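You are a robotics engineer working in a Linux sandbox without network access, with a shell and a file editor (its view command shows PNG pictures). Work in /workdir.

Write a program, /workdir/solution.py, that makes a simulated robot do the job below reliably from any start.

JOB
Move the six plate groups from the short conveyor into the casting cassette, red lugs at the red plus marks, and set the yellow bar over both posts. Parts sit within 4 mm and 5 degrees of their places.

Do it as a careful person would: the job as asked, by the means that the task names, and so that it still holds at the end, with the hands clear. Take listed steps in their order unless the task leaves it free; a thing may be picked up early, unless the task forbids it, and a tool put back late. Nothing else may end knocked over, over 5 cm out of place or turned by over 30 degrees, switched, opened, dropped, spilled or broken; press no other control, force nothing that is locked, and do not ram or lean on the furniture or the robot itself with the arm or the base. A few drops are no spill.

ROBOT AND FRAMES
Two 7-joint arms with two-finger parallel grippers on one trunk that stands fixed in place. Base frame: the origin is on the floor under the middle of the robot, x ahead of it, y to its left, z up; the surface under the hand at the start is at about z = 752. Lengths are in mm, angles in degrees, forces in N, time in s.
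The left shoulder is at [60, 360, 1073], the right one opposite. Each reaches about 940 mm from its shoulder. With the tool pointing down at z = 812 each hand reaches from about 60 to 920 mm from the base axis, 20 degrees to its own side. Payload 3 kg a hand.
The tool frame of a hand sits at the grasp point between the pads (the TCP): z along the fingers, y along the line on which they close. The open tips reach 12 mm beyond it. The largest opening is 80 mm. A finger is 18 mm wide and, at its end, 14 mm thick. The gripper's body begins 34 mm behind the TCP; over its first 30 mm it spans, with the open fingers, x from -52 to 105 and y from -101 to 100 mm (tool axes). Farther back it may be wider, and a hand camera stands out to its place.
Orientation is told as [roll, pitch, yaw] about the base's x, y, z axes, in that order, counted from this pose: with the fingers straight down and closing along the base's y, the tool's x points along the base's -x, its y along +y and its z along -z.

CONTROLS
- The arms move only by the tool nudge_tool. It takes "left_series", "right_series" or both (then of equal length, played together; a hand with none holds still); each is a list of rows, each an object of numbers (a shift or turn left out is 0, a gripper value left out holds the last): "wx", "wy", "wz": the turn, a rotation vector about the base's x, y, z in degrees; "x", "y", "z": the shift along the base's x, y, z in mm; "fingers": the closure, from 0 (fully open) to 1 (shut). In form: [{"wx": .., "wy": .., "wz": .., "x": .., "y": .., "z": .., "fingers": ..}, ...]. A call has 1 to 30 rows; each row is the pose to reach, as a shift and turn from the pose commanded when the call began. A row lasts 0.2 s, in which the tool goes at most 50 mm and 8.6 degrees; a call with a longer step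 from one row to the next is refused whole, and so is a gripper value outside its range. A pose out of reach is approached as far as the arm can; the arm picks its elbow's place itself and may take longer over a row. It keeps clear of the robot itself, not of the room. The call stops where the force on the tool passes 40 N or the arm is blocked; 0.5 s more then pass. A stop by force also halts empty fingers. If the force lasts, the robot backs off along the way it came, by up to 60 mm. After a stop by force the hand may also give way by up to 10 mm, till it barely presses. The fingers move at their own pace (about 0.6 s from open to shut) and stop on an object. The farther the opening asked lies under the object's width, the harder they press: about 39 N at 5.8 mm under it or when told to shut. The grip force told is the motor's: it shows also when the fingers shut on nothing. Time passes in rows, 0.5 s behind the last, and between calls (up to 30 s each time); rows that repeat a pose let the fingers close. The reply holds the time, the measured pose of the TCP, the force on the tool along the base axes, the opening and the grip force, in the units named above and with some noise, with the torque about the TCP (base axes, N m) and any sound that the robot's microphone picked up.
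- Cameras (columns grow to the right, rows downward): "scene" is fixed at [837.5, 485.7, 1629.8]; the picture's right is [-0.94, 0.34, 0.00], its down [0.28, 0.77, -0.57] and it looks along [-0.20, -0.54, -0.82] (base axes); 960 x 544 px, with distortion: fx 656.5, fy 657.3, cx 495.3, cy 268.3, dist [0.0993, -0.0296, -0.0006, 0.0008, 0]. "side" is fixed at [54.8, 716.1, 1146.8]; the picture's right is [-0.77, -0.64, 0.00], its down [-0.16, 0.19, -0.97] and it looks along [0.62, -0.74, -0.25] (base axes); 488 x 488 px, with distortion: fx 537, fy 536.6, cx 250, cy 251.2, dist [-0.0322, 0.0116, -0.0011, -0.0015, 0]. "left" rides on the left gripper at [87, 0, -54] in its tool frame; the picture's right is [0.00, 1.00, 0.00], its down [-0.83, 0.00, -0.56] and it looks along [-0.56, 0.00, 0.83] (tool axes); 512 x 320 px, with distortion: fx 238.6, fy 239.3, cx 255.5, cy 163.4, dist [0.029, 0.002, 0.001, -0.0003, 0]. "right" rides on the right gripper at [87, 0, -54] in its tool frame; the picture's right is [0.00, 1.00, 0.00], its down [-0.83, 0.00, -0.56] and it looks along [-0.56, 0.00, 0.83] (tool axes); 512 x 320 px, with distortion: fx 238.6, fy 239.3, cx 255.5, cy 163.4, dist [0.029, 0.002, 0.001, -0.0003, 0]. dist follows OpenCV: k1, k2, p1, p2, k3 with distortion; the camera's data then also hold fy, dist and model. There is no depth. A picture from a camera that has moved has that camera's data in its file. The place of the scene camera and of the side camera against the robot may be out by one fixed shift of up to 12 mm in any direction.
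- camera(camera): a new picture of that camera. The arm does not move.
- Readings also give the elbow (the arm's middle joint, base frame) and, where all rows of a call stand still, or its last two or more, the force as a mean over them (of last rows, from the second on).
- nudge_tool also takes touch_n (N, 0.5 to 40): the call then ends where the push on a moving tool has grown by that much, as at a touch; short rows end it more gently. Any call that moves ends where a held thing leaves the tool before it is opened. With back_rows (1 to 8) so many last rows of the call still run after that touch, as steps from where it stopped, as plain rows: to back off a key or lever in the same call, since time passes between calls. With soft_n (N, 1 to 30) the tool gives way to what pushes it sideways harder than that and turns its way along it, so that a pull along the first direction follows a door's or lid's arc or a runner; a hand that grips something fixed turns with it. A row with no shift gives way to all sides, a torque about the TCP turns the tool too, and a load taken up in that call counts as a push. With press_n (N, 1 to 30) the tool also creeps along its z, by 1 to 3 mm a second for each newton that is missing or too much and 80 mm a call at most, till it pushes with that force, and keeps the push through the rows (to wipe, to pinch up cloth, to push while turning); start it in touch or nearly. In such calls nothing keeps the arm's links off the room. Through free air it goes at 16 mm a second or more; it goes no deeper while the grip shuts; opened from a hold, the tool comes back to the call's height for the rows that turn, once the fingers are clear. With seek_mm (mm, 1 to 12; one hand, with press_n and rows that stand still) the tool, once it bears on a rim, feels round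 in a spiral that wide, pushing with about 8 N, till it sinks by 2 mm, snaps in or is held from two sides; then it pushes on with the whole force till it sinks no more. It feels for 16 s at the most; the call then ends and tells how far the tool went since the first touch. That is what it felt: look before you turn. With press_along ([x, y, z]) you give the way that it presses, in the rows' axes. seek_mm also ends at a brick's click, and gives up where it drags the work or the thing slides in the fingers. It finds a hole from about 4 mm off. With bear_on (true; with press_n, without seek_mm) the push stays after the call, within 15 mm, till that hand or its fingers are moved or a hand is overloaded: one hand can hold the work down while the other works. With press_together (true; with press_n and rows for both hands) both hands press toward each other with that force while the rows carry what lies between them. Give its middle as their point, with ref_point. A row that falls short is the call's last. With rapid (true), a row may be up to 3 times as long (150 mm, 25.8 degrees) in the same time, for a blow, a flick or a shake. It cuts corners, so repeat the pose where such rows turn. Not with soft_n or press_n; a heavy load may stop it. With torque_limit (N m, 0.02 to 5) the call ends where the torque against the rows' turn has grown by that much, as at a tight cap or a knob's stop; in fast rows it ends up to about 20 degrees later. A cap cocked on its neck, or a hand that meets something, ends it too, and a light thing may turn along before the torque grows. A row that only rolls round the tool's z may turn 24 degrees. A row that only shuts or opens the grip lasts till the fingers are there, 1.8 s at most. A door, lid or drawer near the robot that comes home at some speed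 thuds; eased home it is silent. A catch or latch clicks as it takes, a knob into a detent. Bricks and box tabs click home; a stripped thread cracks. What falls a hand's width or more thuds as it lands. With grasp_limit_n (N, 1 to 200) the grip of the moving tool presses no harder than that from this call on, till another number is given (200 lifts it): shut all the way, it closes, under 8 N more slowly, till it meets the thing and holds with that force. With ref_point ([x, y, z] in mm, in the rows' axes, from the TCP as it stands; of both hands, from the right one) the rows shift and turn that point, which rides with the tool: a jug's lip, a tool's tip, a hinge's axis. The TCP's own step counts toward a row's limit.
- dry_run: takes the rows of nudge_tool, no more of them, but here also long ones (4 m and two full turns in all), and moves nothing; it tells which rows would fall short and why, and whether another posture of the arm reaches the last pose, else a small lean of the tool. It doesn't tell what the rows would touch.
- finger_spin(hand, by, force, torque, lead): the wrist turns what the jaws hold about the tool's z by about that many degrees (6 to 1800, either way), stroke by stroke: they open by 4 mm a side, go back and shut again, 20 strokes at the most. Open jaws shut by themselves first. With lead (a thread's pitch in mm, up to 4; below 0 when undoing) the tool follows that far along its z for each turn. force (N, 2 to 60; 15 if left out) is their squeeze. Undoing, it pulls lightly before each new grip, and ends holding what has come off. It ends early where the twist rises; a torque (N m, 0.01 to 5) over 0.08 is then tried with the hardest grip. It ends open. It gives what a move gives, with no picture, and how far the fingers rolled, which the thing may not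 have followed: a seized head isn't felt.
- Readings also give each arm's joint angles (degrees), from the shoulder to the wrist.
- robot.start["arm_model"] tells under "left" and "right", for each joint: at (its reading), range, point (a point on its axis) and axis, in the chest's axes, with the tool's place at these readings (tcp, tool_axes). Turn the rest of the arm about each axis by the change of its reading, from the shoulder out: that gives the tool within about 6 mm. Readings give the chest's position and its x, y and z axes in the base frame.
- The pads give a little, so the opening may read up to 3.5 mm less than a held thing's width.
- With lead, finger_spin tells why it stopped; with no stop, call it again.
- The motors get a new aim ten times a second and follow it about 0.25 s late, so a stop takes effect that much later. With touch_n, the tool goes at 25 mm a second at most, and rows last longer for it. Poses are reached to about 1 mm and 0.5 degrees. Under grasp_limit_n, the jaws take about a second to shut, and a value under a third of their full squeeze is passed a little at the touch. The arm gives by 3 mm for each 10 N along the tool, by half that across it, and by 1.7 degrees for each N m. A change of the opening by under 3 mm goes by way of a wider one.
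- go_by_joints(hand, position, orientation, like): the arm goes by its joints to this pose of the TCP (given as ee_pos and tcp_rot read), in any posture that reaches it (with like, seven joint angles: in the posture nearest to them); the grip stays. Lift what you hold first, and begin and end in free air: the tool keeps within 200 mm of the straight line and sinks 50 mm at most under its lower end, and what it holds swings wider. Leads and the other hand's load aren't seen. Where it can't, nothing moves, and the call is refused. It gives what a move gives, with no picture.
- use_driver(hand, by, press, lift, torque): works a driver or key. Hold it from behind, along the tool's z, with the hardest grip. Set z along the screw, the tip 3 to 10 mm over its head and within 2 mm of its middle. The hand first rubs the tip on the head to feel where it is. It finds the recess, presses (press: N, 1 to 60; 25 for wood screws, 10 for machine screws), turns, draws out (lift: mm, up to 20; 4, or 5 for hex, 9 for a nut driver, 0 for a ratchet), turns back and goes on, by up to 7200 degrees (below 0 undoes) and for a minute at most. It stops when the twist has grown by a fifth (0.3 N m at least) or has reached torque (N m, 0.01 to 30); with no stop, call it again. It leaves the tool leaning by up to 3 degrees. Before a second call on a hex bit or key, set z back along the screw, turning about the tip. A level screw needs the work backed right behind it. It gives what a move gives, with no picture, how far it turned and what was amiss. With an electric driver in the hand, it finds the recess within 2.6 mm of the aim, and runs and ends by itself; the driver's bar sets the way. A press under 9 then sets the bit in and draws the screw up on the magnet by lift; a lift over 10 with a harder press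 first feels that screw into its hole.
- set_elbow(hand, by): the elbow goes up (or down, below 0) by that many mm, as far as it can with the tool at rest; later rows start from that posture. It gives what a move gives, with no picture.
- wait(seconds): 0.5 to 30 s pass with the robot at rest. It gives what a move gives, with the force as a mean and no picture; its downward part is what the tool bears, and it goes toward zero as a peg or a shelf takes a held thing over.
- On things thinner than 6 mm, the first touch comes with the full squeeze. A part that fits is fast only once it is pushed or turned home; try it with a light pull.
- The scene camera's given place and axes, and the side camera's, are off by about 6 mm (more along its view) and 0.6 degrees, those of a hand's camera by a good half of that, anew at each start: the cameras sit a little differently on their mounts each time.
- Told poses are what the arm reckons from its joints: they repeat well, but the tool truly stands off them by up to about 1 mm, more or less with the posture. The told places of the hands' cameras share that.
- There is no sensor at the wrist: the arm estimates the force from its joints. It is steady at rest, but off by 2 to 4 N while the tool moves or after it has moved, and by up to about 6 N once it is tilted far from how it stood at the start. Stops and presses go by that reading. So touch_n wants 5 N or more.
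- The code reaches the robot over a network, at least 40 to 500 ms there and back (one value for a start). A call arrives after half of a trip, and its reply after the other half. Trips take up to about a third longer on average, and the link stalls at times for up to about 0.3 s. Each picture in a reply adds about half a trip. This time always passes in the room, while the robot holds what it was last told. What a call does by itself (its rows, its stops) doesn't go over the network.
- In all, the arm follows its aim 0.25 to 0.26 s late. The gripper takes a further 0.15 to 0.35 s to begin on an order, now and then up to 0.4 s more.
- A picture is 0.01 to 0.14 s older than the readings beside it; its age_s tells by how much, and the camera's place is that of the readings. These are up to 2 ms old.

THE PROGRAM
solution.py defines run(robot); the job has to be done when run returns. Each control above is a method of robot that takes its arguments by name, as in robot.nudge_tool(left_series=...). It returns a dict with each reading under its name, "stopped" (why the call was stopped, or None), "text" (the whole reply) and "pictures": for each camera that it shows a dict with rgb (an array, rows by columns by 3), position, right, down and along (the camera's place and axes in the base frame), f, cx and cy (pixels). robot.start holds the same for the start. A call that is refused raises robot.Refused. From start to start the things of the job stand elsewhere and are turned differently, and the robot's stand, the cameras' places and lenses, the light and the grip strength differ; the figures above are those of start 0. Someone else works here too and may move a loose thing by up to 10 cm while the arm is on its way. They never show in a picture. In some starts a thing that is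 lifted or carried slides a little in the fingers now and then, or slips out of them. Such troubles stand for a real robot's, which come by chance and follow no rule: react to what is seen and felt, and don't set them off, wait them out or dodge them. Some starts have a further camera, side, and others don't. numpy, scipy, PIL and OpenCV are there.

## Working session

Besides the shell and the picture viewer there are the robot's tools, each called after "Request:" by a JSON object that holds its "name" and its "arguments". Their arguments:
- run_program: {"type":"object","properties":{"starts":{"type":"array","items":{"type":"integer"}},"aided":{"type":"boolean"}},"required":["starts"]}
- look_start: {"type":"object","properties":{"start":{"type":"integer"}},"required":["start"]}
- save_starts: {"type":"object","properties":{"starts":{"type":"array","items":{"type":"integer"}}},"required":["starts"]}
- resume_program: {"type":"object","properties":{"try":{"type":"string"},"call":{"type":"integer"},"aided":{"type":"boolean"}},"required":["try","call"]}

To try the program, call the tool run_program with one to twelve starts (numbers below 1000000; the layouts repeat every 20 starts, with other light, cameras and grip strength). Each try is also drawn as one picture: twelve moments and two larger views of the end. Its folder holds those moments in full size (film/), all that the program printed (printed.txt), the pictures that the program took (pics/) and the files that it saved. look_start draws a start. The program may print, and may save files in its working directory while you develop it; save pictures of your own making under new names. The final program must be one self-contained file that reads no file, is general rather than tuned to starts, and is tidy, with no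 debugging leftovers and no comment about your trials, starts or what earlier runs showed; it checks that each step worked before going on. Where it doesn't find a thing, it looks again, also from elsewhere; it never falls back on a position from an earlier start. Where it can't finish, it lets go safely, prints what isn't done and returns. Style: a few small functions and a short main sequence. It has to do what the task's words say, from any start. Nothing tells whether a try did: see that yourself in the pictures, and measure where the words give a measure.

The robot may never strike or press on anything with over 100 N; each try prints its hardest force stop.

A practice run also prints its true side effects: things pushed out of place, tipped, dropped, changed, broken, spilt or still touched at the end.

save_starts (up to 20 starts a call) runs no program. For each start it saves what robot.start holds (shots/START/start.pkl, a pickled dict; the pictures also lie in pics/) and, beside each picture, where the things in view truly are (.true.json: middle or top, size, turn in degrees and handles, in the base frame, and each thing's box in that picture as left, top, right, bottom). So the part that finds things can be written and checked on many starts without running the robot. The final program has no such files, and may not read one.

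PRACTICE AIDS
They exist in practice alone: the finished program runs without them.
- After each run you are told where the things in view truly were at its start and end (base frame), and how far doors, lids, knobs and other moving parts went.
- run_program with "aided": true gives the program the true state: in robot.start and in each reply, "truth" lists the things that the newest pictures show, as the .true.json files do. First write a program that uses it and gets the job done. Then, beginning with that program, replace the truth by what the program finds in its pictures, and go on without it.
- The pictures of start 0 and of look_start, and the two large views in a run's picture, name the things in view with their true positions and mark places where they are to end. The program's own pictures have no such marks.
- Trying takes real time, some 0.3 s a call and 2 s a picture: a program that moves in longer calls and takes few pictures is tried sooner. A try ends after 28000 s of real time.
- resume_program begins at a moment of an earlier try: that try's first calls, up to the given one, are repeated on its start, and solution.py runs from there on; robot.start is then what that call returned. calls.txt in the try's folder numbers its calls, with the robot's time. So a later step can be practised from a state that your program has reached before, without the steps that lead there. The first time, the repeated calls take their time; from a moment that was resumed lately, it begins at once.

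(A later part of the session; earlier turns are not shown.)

View /workdir/dbg/m.png

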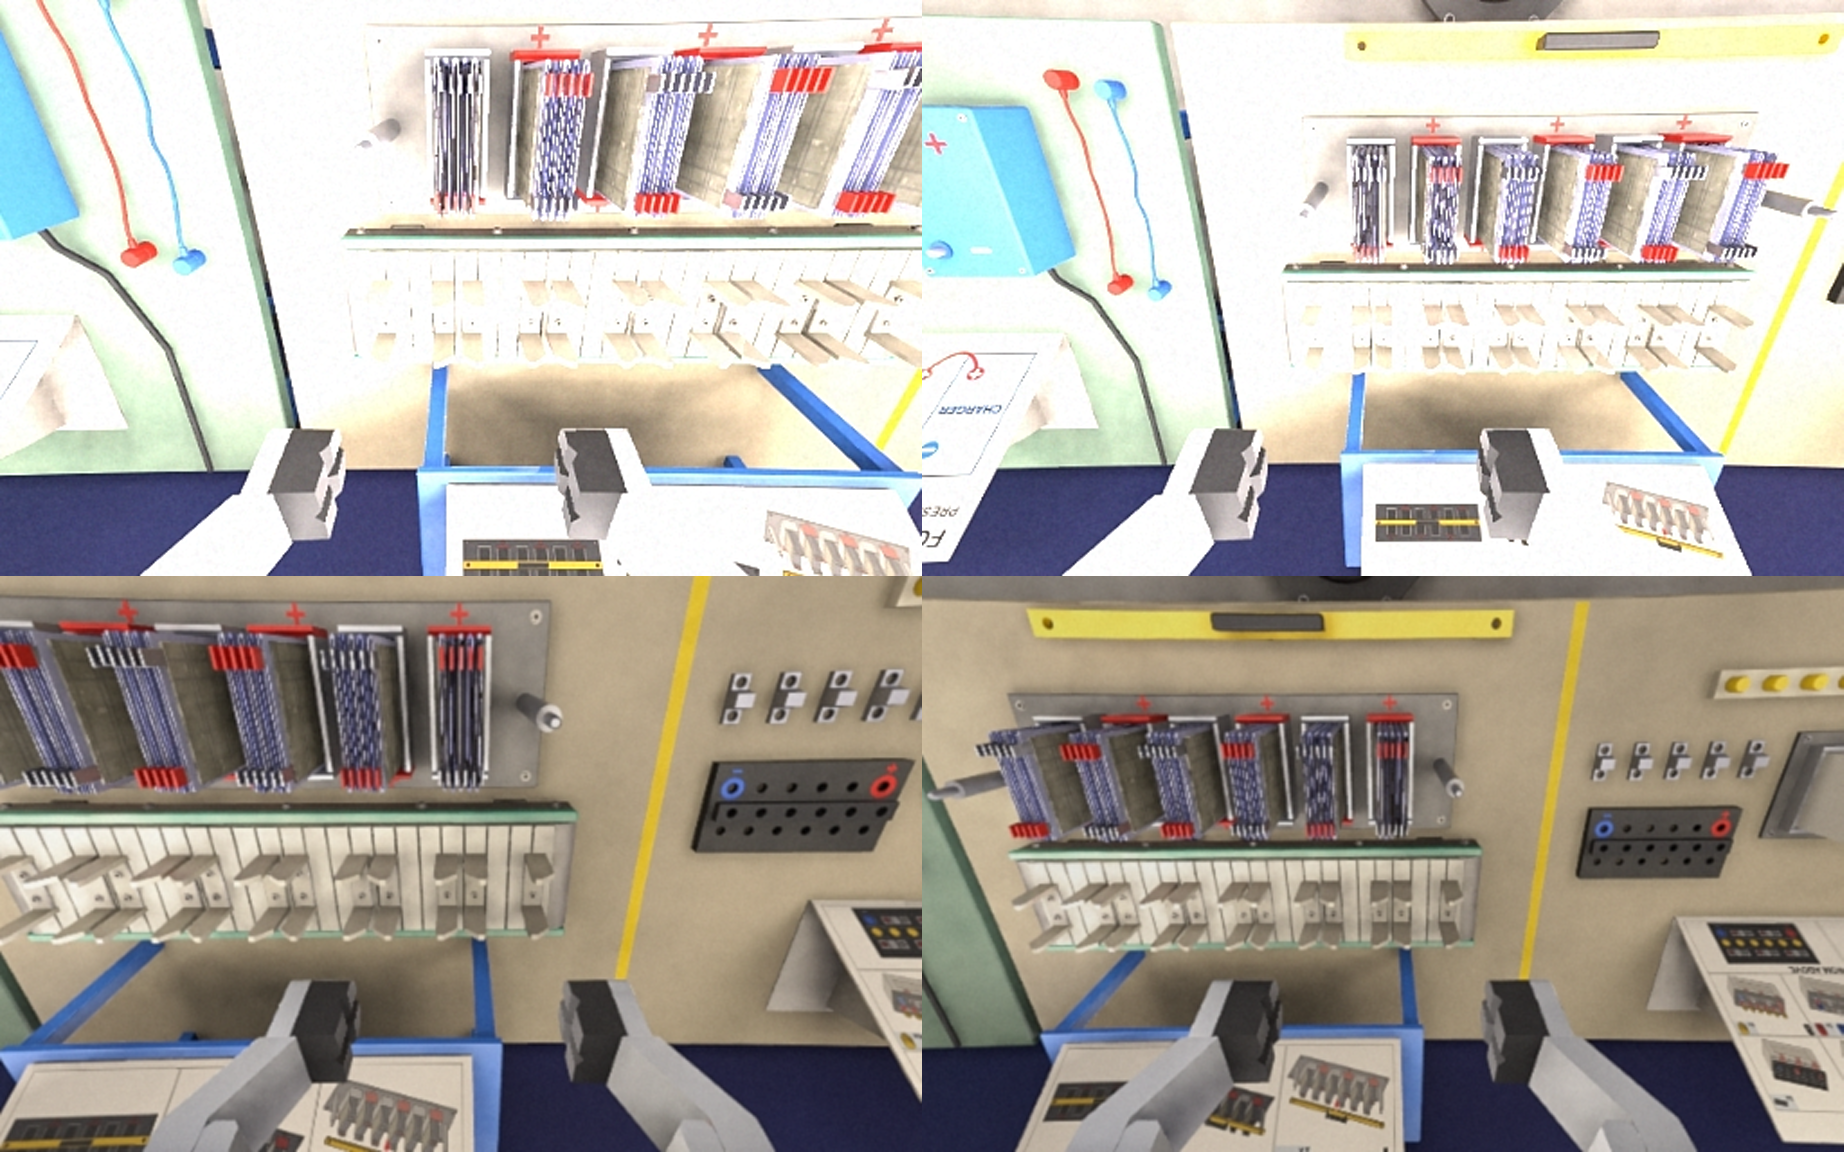

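```bash
cd /workdir && cp dev/main.py solution.py && cat -n dev/main.py | sed -n 1,420p
```

```text
     1	"""Load six plate groups into the casting cassette and set the hold-down bar over its posts.
     2	
     3	Poses are 4 x 4 matrices in mm. The cassette's frame lies in the middle of its base plate's top, y along the
     4	row of pockets. A group's frame lies in the middle of its foot, red lugs toward -x. The bar's frame lies in
     5	the middle of its underside, x along it. A hand's frame lies at the TCP, z up, the camera toward -x.
     6	"""
     7	from collections import namedtuple
     8	from itertools import product
     9	
    10	import cv2
    11	import numpy as np
    12	from numpy.linalg import inv, norm
    13	from scipy import ndimage
    14	from scipy.optimize import least_squares, linear_sum_assignment
    15	from scipy.spatial.transform import Rotation
    16	
    17	X, Y, Z, ROLL, PITCH, YAW = range(6)
    18	
    19	TABLE_Z = 740
    20	PLATE_Z = 752  # top of the cassette's base plate; the heights below count from it
    21	POCKET_Y = 80 * (np.arange(6) - 2.5)
    22	MARK_X, FIN_X, POST_Y = 81.3, 154, 270
    23	BELT_TOP, WALL_TOP, FIN_TOP, POST_SHOULDER, POST_TOP = 46, 50, 110, 136, 162
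    24	GROUP_SIZE = np.array([118, 38, 151])
    25	LUG_MIDDLE = np.array([-43, 0, 143])
    26	GRIP_HEIGHT, GRIP_HEIGHT_AT_POST = 122, 128  # TCP over a group's foot; the palm has to stay above a post
    27	HANDLE_HEIGHT, HANDLE_WIDTH = 44, 18
    28	PALM_HALF_LENGTH, PALM_HEIGHT = 101, 34
    29	BAR_WAIT_X = -169  # here the palm passes beside the loaded cassette
    30	CLEARANCE = 7  # under and around a carried group
    31	TRAVEL_Z = PLATE_Z + 250
    32	
    33	# A thing as the cameras see it: boxes (low and high corner) that either have its colour or hide it, and the
    34	# number of waves by which glare may vary that colour along its length.
    35	Model = namedtuple("Model", "colour pivot shown hiding glare", defaults=[0])
    36	LUGS = Model("red", LUG_MIDDLE, [[(-50, y - 1.15, 136.3), (-35.6, y + 1.15, 150.1)] for y in range(-14, 15, 7)], [])
    37	SEPARATORS = Model("blue", LUG_MIDDLE, [[(-59, -17, 0), (59, 17, 131)]], LUGS.shown)
    38	BAR = Model("yellow", (0, 0, 6), [[(-290.5, -14, 0), (290.5, 14, 12)]],
    39	            [[(x - 4, -4, 11.9), (x + 4, 4, 12)] for x in (-POST_Y, POST_Y)]
    40	            + [[(x - 6, -7, 12), (x + 6, 7, 40)] for x in (-56, 56)] + [[(-62, -9, 40), (62, 9, 52)]], glare=4)
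    41	
    42	
    43	class Trouble(Exception):
    44	    """A step did not work out."""
    45	
    46	
    47	def require(condition, complaint):
    48	    if not condition:
    49	        raise Trouble(complaint)
    50	
    51	
    52	# ---------------------------------------------------------------- geometry
    53	
    54	def frame(x=0, y=0, z=0, roll=0, pitch=0, yaw=0):
    55	    pose = np.eye(4)
    56	    pose[:3, :3] = Rotation.from_euler("xyz", [roll, pitch, yaw], degrees=True).as_matrix()
    57	    pose[:3, 3] = x, y, z
    58	    return pose
    59	
    60	
    61	def numbers(pose):
    62	    return np.r_[pose[:3, 3], Rotation.from_matrix(pose[:3, :3]).as_euler("xyz", degrees=True)]
    63	
    64	
    65	def apply(pose, points):
    66	    return np.asarray(points, float) @ pose[:3, :3].T + pose[:3, 3]
    67	
    68	
    69	def about(point, *move, **named):
    70	    return frame(*point) @ frame(*move, **named) @ frame(*np.negative(point))
    71	
    72	
    73	def at_height(pose, z):
    74	    return frame(z=z - pose[Z, 3]) @ pose
    75	
    76	
    77	def alike(pose, other, mm, degrees, point=(0, 0, 0)):
    78	    change = inv(pose) @ other
    79	    return norm(apply(change, point) - point) < mm and norm(numbers(change)[3:]) < degrees
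    80	
    81	
    82	def levelled(pose, point, degrees):
    83	    """The pose set upright about the point if it leans by less than that, else as it is."""
    84	    roll, pitch, yaw = numbers(pose)[3:]
    85	    if np.hypot(roll, pitch) > degrees:
    86	        return pose
    87	    return frame(*apply(pose, point), yaw=yaw) @ frame(*np.negative(point))
    88	
    89	
    90	def plane(half_x, half_y, step):
    91	    x, y = np.meshgrid(np.arange(-half_x, half_x + 0.1, step), np.arange(-half_y, half_y + 0.1, step), indexing="ij")
    92	    return np.stack([x, y, 0 * x], -1)
    93	
    94	
    95	# ---------------------------------------------------------------- pictures
    96	
    97	class View:
    98	    """A hand camera's picture. The rows from the fingertips on, if these are given, count as hidden."""
    99	
   100	    def __init__(self, picture, mount, fingertips=None):
   101	        self.told = np.eye(4)
   102	        self.told[:3] = np.transpose([picture[key] for key in ("right", "down", "along", "position")])
   103	        self.pose = self.told @ mount
   104	        self.focal = np.array([picture["f"], picture.get("fy", picture["f"])])
   105	        self.centre = np.array([picture["cx"], picture["cy"]])
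   106	        self.dist = np.array(picture.get("dist", np.zeros(5)), float)
   107	        rows = None if fingertips is None else int(self.pixels(fingertips)[1])
   108	        r, g, b = np.moveaxis(picture["rgb"][:rows].astype(np.float32), 2, 0)
   109	        light = (r + g + b) / 3 + 20
   110	        self.chroma = {"red": r - g, "yellow": (g - b) * g / 255, "blue": b - g}
   111	        self.hue = {"red": (r - np.maximum(g, b)) / light, "yellow": (np.minimum(r, g) - b) / light,
   112	                    "blue": (b - np.maximum(r, g)) / light}
   113	        lens = np.vstack([np.c_[np.diag(self.focal), self.centre], [0, 0, 1]])
   114	        grid = np.indices(r.shape, float)[::-1].reshape(2, -1).T
   115	        self.rays = np.float32(np.c_[cv2.undistortPoints(grid[:, None], lens, self.dist)[:, 0], np.ones(r.size)])
   116	
   117	    def pixels(self, points):
   118	        seen = apply(inv(self.pose), points)
   119	        x, y = np.moveaxis(np.clip(seen[..., :2] / np.maximum(seen[..., 2:], 1), -2, 2), -1, 0)
   120	        k1, k2, p1, p2, k3 = self.dist
   121	        r = x * x + y * y
   122	        gain = 1 + r * (k1 + r * (k2 + r * k3)) + 2 * (p1 * y + p2 * x)
   123	        return np.stack([x * gain + p2 * r, y * gain + p1 * r], -1) * self.focal + self.centre
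   124	
   125	    def sample(self, colour, points, blur=0):
   126	        """How pure that colour is where the points show; NaN where they don't."""
   127	        where = np.moveaxis(self.pixels(points), -1, 0)[::-1]
   128	        return ndimage.map_coordinates(ndimage.gaussian_filter(self.hue[colour], blur), where, order=1, cval=np.nan)
   129	
   130	
   131	def agreed(views, colour, points, blur=0):
   132	    """The least of that colour that any view shows at the points; 0 where fewer than two show them."""
   133	    samples = np.array([view.sample(colour, points, blur) for view in views])
   134	    return np.where(np.isfinite(samples).sum(0) > 1, np.fmin.reduce(samples), 0)
   135	
   136	
   137	def box_faces(view, pose, boxes, rays, blur):
   138	    """How much of each ray's blurred pixel the boxes' visible faces cover, indexed [face axis, box, ray]."""
   139	    camera = np.float32(inv(pose) @ view.pose)
   140	    rays = camera[:3, :3] @ rays.T * np.float32(0.85 * view.focal[0] / blur)
   141	    corners = np.float32(boxes) - camera[:3, 3]
   142	    faces = np.clip(0, corners[:, 0], corners[:, 1])
   143	
   144	    def between_edges(axis, across):
   145	        face, edges = faces[:, axis, None, None], corners[:, :, across, None]
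   146	        sides = np.tanh((rays[across] * face - rays[axis] * edges) * (np.sign(face) / np.hypot(face, edges + 1e-3)))
   147	        return np.maximum(sides[:, 0] - sides[:, 1], 0) / 2
   148	
   149	    return np.array([between_edges(axis, axis - 1) * between_edges(axis, axis - 2) for axis in range(3)])
   150	
   151	
   152	def render(view, pose, model, rays, blur):
   153	    """The share of the model's coloured faces in each ray's pixel, indexed [face axis, ray]."""
   154	    faces = box_faces(view, pose, model.shown + model.hiding, rays, blur)
   155	    picture = np.zeros_like(faces[:, 0])
   156	    for box in np.argsort(-norm(apply(pose, np.mean(model.shown, 1)) - view.pose[:3, 3], axis=1)):
   157	        picture = picture * (1 - faces[:, box].sum(0)) + faces[:, box]
   158	    return picture * np.prod(1 - faces[:, len(model.shown):].sum(0), 0)
   159	
   160	
   161	def comparison(view, pose, model, scale):
   162	    """A function that tells how the model at a pose near this one differs from the view, blurred by scale mm."""
   163	    low, high = np.min(model.shown, (0, 1)), np.max(model.shown, (0, 1))
   164	    margin = (2 * scale + 4) * np.array([1, 0.3 if model is SEPARATORS else 1, 1])  # neighbours are blue as well
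   165	    near = np.flatnonzero(box_faces(view, pose, [[low - margin, high + margin]], view.rays, 0.5).sum((0, 1)) > 0.5)
   166	    if len(near) < 100:
   167	        return None
   168	    near = np.random.default_rng(0).permutation(near)[:1500 if scale else 6000]
   169	    rays = view.rays[near]
   170	    blur = scale * view.focal[0] / norm(apply(pose, (low + high) / 2) - view.pose[:3, 3])
   171	    seen = ndimage.gaussian_filter(view.chroma[model.colour], blur).ravel()[near]
   172	    by_faces = scale < 1 or model is SEPARATORS
   173	    trust = 1 - 0.8 * (scale < 1) * render(view, pose, model, rays, 1.5)[Y]  # flanks are shaded unevenly
   174	    seen = (seen - seen.mean()) / (seen.std() + 1e-3) * trust
   175	    along = rays @ (inv(view.pose) @ pose)[:3, X] / norm(rays, axis=1)
   176	    glare = np.cos(np.outer(np.arange(model.glare) + 1, np.pi * (along - along.min()) / np.ptp(along)))
   177	
   178	    def misfit(moved):
   179	        faces = render(view, moved, model, rays, np.hypot(blur, 1))
   180	        whole = faces.sum(0)
   181	        shades = np.transpose(np.vstack([faces if by_faces else whole, glare * whole, np.ones(len(rays))]) * trust)
   182	        return seen - shades @ np.linalg.lstsq(shades, seen, rcond=1e-3)[0]
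   183	
   184	    return misfit
   185	
   186	
   187	def fit(views, model, pose, free, scales=(5, 2, 0.7, 0)):
   188	    """Move the model along its free axes, coarse to fine, till it looks like the views: (pose, match up to 1)."""
   189	    axes = np.eye(6)[list(free)]
   190	    for scale in scales:
   191	        misfits = [misfit for view in views if (misfit := comparison(view, pose, model, scale))]
   192	        if not misfits:
   193	            return pose, 0
   194	
   195	        def moved(step):
   196	            return pose @ about(model.pivot, *step @ axes)
   197	
   198	        def errors(step):
   199	            return np.concatenate([misfit(moved(step)) for misfit in misfits])
   200	
   201	        step = np.zeros(len(axes))
   202	        stiffness = 0.01 + 0.1 * scale * (np.array(free) >= ROLL)
   203	        for _ in range(8):
   204	            error = errors(step)
   205	            slopes = np.array([errors(step + 0.1 * unit) - error for unit in np.eye(len(axes))]) / 0.1
   206	            weighted = slopes / (1 + 4 * error ** 2)
   207	            change = np.linalg.solve(weighted @ slopes.T + np.diag(stiffness), -weighted @ error - stiffness * step)
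   208	            step += change / max(1, abs(change).max() / (scale + 2))
   209	            if abs(change).max() < 0.03 + scale / 20:
   210	                break
   211	        pose, match = moved(step), 1 - np.mean(errors(step) ** 2)
   212	    return pose, match
   213	
   214	
   215	def best_fit(fits):
   216	    return max(fits, key=lambda pose_and_match: pose_and_match[1])
   217	
   218	
   219	def best_match(picture, spots, shape, yaws):
   220	    """Slide and turn shape(x, y), a pattern of weights, over a picture sampled at the spots: (score, spot, yaw)."""
   221	    grid = plane(320, 320, norm(spots[0, 1] - spots[0, 0]))
   222	    found = []
   223	    for yaw in yaws:
   224	        weights = shape(*np.moveaxis(apply(frame(yaw=-yaw), grid)[..., :2], 2, 0))
   225	        score = cv2.filter2D(np.float32(picture), -1, weights / weights.clip(0).sum(), borderType=cv2.BORDER_CONSTANT)
   226	        found.append((score.max(), tuple(spots.reshape(-1, 3)[score.argmax()]), yaw))
   227	    return max(found)
   228	
   229	
   230	# ---------------------------------------------------------------- finding things
   231	
   232	def find_cassette(views):
   233	    """The rough pose of the cassette by its red end walls, and at which end of each pocket (+-1) they are."""
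   234	    spots = plane(360, 600, 4) + (520, 0, PLATE_Z + WALL_TOP)
   235	    red = agreed(views, "red", spots).clip(0, 0.7)
   236	
   237	    def by_turns(first):
   238	        def walls(x, y):
   239	            pocket = abs(y[..., None] - POCKET_Y) < 27
   240	            return (abs(abs(x) - 64) < 5) * np.sign(x) * (pocket @ ends)
   241	        ends = first * (-1) ** np.arange(6)
   242	        return *best_match(red, spots, walls, range(-30, 31, 2)), tuple(ends)
   243	
   244	    score, (x, y, _), yaw, red_ends = max(by_turns(1), by_turns(-1))
   245	    require(score > 0.25, "the cassette is not to be seen")
   246	    return frame(x, y, PLATE_Z, yaw=yaw), red_ends
   247	
   248	
   249	def find_mark(view, mark):
   250	    """The pixel of the red plus that lies within 28 mm of that pose, if all of it shows."""
   251	    x, y, _ = abs(plane(12, 12, 0.5)).T
   252	    cross = ndimage.gaussian_filter(np.float32((np.minimum(x, y) < 2.3) & (np.maximum(x, y) < 9.3)), 2)
   253	    patch = np.nan_to_num(view.sample("red", apply(mark, plane(42, 42, 0.5))))
   254	    contrast = cv2.matchTemplate(patch, cross, cv2.TM_CCOEFF) / (cross.var() * cross.size)
   255	    score = cv2.matchTemplate(patch, cross, cv2.TM_CCOEFF_NORMED) * (contrast > 0.15)
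   256	    peak = np.maximum(score - score.max() + 0.1, 0)
   257	    if score.max() < 0.85 or peak[[0, -1]].any() or peak[:, [0, -1]].any():
   258	        return None
   259	    return view.pixels(apply(mark, [*np.multiply(ndimage.center_of_mass(peak), 0.5) - 30, 0]))
   260	
   261	
   262	def calibrate(views_by_hand, cassette, red_ends):
   263	    """The exact pose of the cassette and how each camera sits on its hand, both from the plus marks."""
   264	    marks = [(end * MARK_X, y, 0.5) for end, y in zip(red_ends, POCKET_Y)]
   265	    sightings = [(hand, view, mark, pixel) for hand, views in enumerate(views_by_hand) for view in views
   266	                 for mark in marks if (pixel := find_mark(view, cassette @ frame(*mark))) is not None]
   267	    for hand in (0, 1):
   268	        ends = [np.sign(mark[X]) for seen_by, _, mark, _ in sightings if seen_by == hand]
   269	        require(min(ends.count(1), ends.count(-1)) >= 2, "too few plus marks are to be seen")
   270	    spread = np.r_[50, 50, 0.3, 10, np.tile([3, 3, 3, 0.5, 0.5, 0.5], 2)]
   271	
   272	    def unpack(values):
   273	        return cassette @ frame(*values[:3], yaw=values[3]), [frame(*values[4:10]), frame(*values[10:])]
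   274	
   275	    def errors(values):
   276	        pose, mounts = unpack(values)
   277	        for hand, view, _, _ in sightings:
   278	            view.pose = view.told @ mounts[hand]
   279	        misses = [view.pixels(apply(pose, mark)) - pixel for _, view, mark, pixel in sightings]
   280	        return np.r_[np.ravel(misses), 0.3 * values / spread]
   281	
   282	    result = least_squares(errors, 0 * spread, loss="soft_l1", f_scale=0.4)
   283	    require(np.median(abs(result.fun)) < 0.5, "the plus marks do not agree")
   284	    return unpack(result.x)
   285	
   286	
   287	def sits_in(views, pocket):
   288	    pose, match = fit(views, LUGS, pocket, (X, Y, Z, YAW), scales=(2, 0.7, 0))
   289	    return match > 0.63 and alike(pose, pocket, 6, 5, LUG_MIDDLE)
   290	
   291	
   292	def lies_on_posts(views, seat):
   293	    pose, match = fit(views, BAR, seat, range(6), scales=(2, 0))
   294	    holes = [(-POST_Y, 0, 0), (POST_Y, 0, 0)]
   295	    misses = abs(apply(inv(seat) @ pose, holes) - holes)
   296	    return match > 0.6 and (misses < (5, 5, (POST_TOP - POST_SHOULDER) / 2)).all()
   297	
   298	
   299	def measure_group(views, guess, cassette, leans=((0, 0),), headings=(0,)):
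   300	    """A group's place from its lugs, and from its separators which way it leans and faces: (pose, score or 0).
   301	
   302	    The leans (roll, pitch) and headings are tried on top of the guess. Red things that lie lower than lugs do,
   303	    and the pictures on the leaflet behind the conveyor, do not count.
   304	    """
   305	    lugs, match = fit(views, LUGS, guess, range(6), scales=(10, 5, 2, 0.7, 0))
   306	    x, _, z = apply(inv(cassette) @ lugs, LUG_MIDDLE)
   307	    if match < 0.7 or x > 260 or not 115 < z < 215:
   308	        return lugs, 0
   309	    on_belt = x > 110 and abs(z - LUG_MIDDLE[Z] - BELT_TOP) < 5
   310	    start = levelled(lugs, LUG_MIDDLE, 180) @ about(LUG_MIDDLE, 0, 0, 0, *numbers(guess)[ROLL:YAW])
   311	    turns = (about(LUG_MIDDLE, 0, 0, 0, *lean, yaw) for lean in (leans[:1] if on_belt else leans) for yaw in headings)
   312	    body, blue = best_fit(fit(views, SEPARATORS, start @ turn, (ROLL, PITCH), scales=(6, 3, 2)) for turn in turns)
   313	    group, red = fit(views, LUGS, levelled(body, LUG_MIDDLE, 180 if on_belt else 4), (X, Y, Z, YAW))
   314	    score = max(match, red) + blue / 2
   315	    return group, score * (score > 1)
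   316	
   317	
   318	def find_groups(views, cassette):
   319	    """The poses of the groups, the clearest first, starting from red spots on which the views agree."""
   320	    heights = np.arange(108, 210, 6)[:, None] * (0, 0, 1)
   321	    spots = apply(cassette, plane(240, 420, 4)[:, :, None] + heights + (20, 0, 0))
   322	    red = agreed(views, "red", spots, blur=2)
   323	    peaks = (red == ndimage.maximum_filter(red, 9)) & (red > 0.25)
   324	    leans = (0, 0), (30, 0), (-30, 0), (0, 25), (0, -25)
   325	    found = []
   326	    for spot in spots[peaks]:
   327	        guesses = (frame(*spot, yaw=yaw) @ frame(*-LUG_MIDDLE) for yaw in range(0, 180, 45))
   328	        guess, _ = best_fit(fit(views, LUGS, guess, (X, Y, Z, YAW), scales=(10, 5, 2)) for guess in guesses)
   329	        found.append(measure_group(views, guess, cassette, leans, headings=(0, 180)))
   330	    groups = []
   331	    for pose, score in sorted(found, key=lambda candidate: -candidate[1]):
   332	        if score and not any(alike(pose, other, 25, 999, LUG_MIDDLE) for other in groups):
   333	            groups.append(pose)
   334	    return groups
   335	
   336	
   337	def find_bar(views, cassette):
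   338	    def strip(x, y):
   339	        return (abs(x) < 290) * ((abs(y) < 14) - 0.5 * (abs(abs(y) - 26) < 7)) - (abs(x) < 55) * (abs(y) < 8)
   340	
   341	    found = []
   342	    for top in (0, 75, POST_SHOULDER + 20):
   343	        spots = plane(320, 280, 4) + apply(cassette, (0, 0, top))
   344	        _, spot, yaw = best_match(agreed(views, "yellow", spots).clip(0, 0.8), spots, strip, range(0, 180, 2))
   345	        found.append(fit(views, BAR, frame(*spot, yaw=yaw) @ frame(z=-12), range(6), scales=(10, 5, 2, 0)))
   346	    bar, match = best_fit(found)
   347	    require(match > 0.6, "the bar is not to be seen")
   348	    roll, pitch, yaw = numbers(bar)[3:]
   349	    flat, flat_match = fit(views, BAR, frame(*bar[:2, 3], TABLE_Z, yaw=yaw), (X, Y, YAW), scales=(5, 2, 0))
   350	    if flat_match > match - 0.03:
   351	        return flat
   352	    require(abs(roll) < 40, "the bar lies on its side")
   353	    return frame(*bar[:3, 3], roll * (abs(roll) > 6), pitch * (abs(pitch) > 1.5), yaw)
   354	
   355	
   356	# ---------------------------------------------------------------- the robot
   357	
   358	class Arm:
   359	    def __init__(self, robot, name):
   360	        self.robot, self.name, self.reply = robot, name, robot.start
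   361	        self.side = 1 if name == "left" else -1
   362	        self.mount = np.eye(4)
   363	        self.way_back = []  # poses that bring the held thing back over the place where it was taken
   364	
   365	    def read(self, what):
   366	        return self.reply[f"{self.name}_{what}"]
   367	
   368	    @property
   369	    def pose(self):
   370	        return frame(*self.read("ee_pos"), *self.read("tcp_rot"))
   371	
   372	    def holds(self, width, within=4):
   373	        return abs(self.read("finger_gap") - width) < within and self.read("finger_force") > 5
   374	
   375	    def wound(self, pose):
   376	        """The pose's numbers, with the yaw counted the way that this wrist gets there."""
   377	        values = numbers(pose)
   378	        values[YAW] = self.side * ((self.side * values[YAW] + 232) % 360 - 232)
   379	        return values
   380	
   381	    def turns_to(self, pose):
   382	        return -205 < self.side * self.wound(pose)[YAW] < 100
   383	
   384	    def look(self, between_fingers=False):
   385	        picture = self.robot.camera(camera=self.name)["pictures"][self.name]
   386	        return View(picture, self.mount, None if between_fingers else apply(self.pose, (-14, 0, -12)))
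   387	
   388	    def send(self, rows, **limits):
   389	        try:
   390	            self.reply = self.robot.nudge_tool(**{f"{self.name}_series": rows}, **limits)
   391	        except self.robot.Refused as refusal:
   392	            raise Trouble(f"a move was refused: {refusal}")
   393	        return not self.reply["stopped"]
   394	
   395	    def fingers(self, gap, force=200):
   396	        self.send([{"fingers": 1 - min(gap, 80) / 80}] * 4, grasp_limit_n=force)
   397	        if gap:
   398	            self.way_back = []
   399	
   400	    def follow(self, goals, step, **limits):
   401	        """Go through the poses on straight lines, easing in and out; False if the arm was stopped."""
   402	        path = [self.wound(self.pose)]
   403	        for goal in goals:
   404	            way = self.wound(goal) - path[-1]
   405	            count = int(max(norm(way[:3]) / step, abs(way[3:]).sum() / 8)) + 1
   406	            path += list(path[-1] + np.convolve(np.ones(count), np.ones(3)).cumsum()[:, None] / (3 * count) * way)
   407	        poses = [frame(*values) for values in path + path[-1:]]
   408	        for first in range(0, len(poses) - 1, 30):
   409	            start, rows = poses[first], []
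   410	            for pose in poses[first + 1:first + 31]:
   411	                turn = Rotation.from_matrix(pose[:3, :3] @ start[:3, :3].T).as_rotvec(degrees=True)
   412	                rows.append(dict(zip(("x", "y", "z", "wx", "wy", "wz"), np.r_[(pose - start)[:3, 3], turn].tolist())))
   413	            if not self.send(rows, **limits):
   414	                return False
   415	        return True
   416	
   417	    def move(self, *goals, step=45):
   418	        require(self.follow(goals, step), f"the {self.name} hand was stopped: {self.reply['stopped']}")
   419	        require(alike(self.pose, goals[-1], 8, 3), f"the {self.name} hand fell short of its aim")
   420	
```

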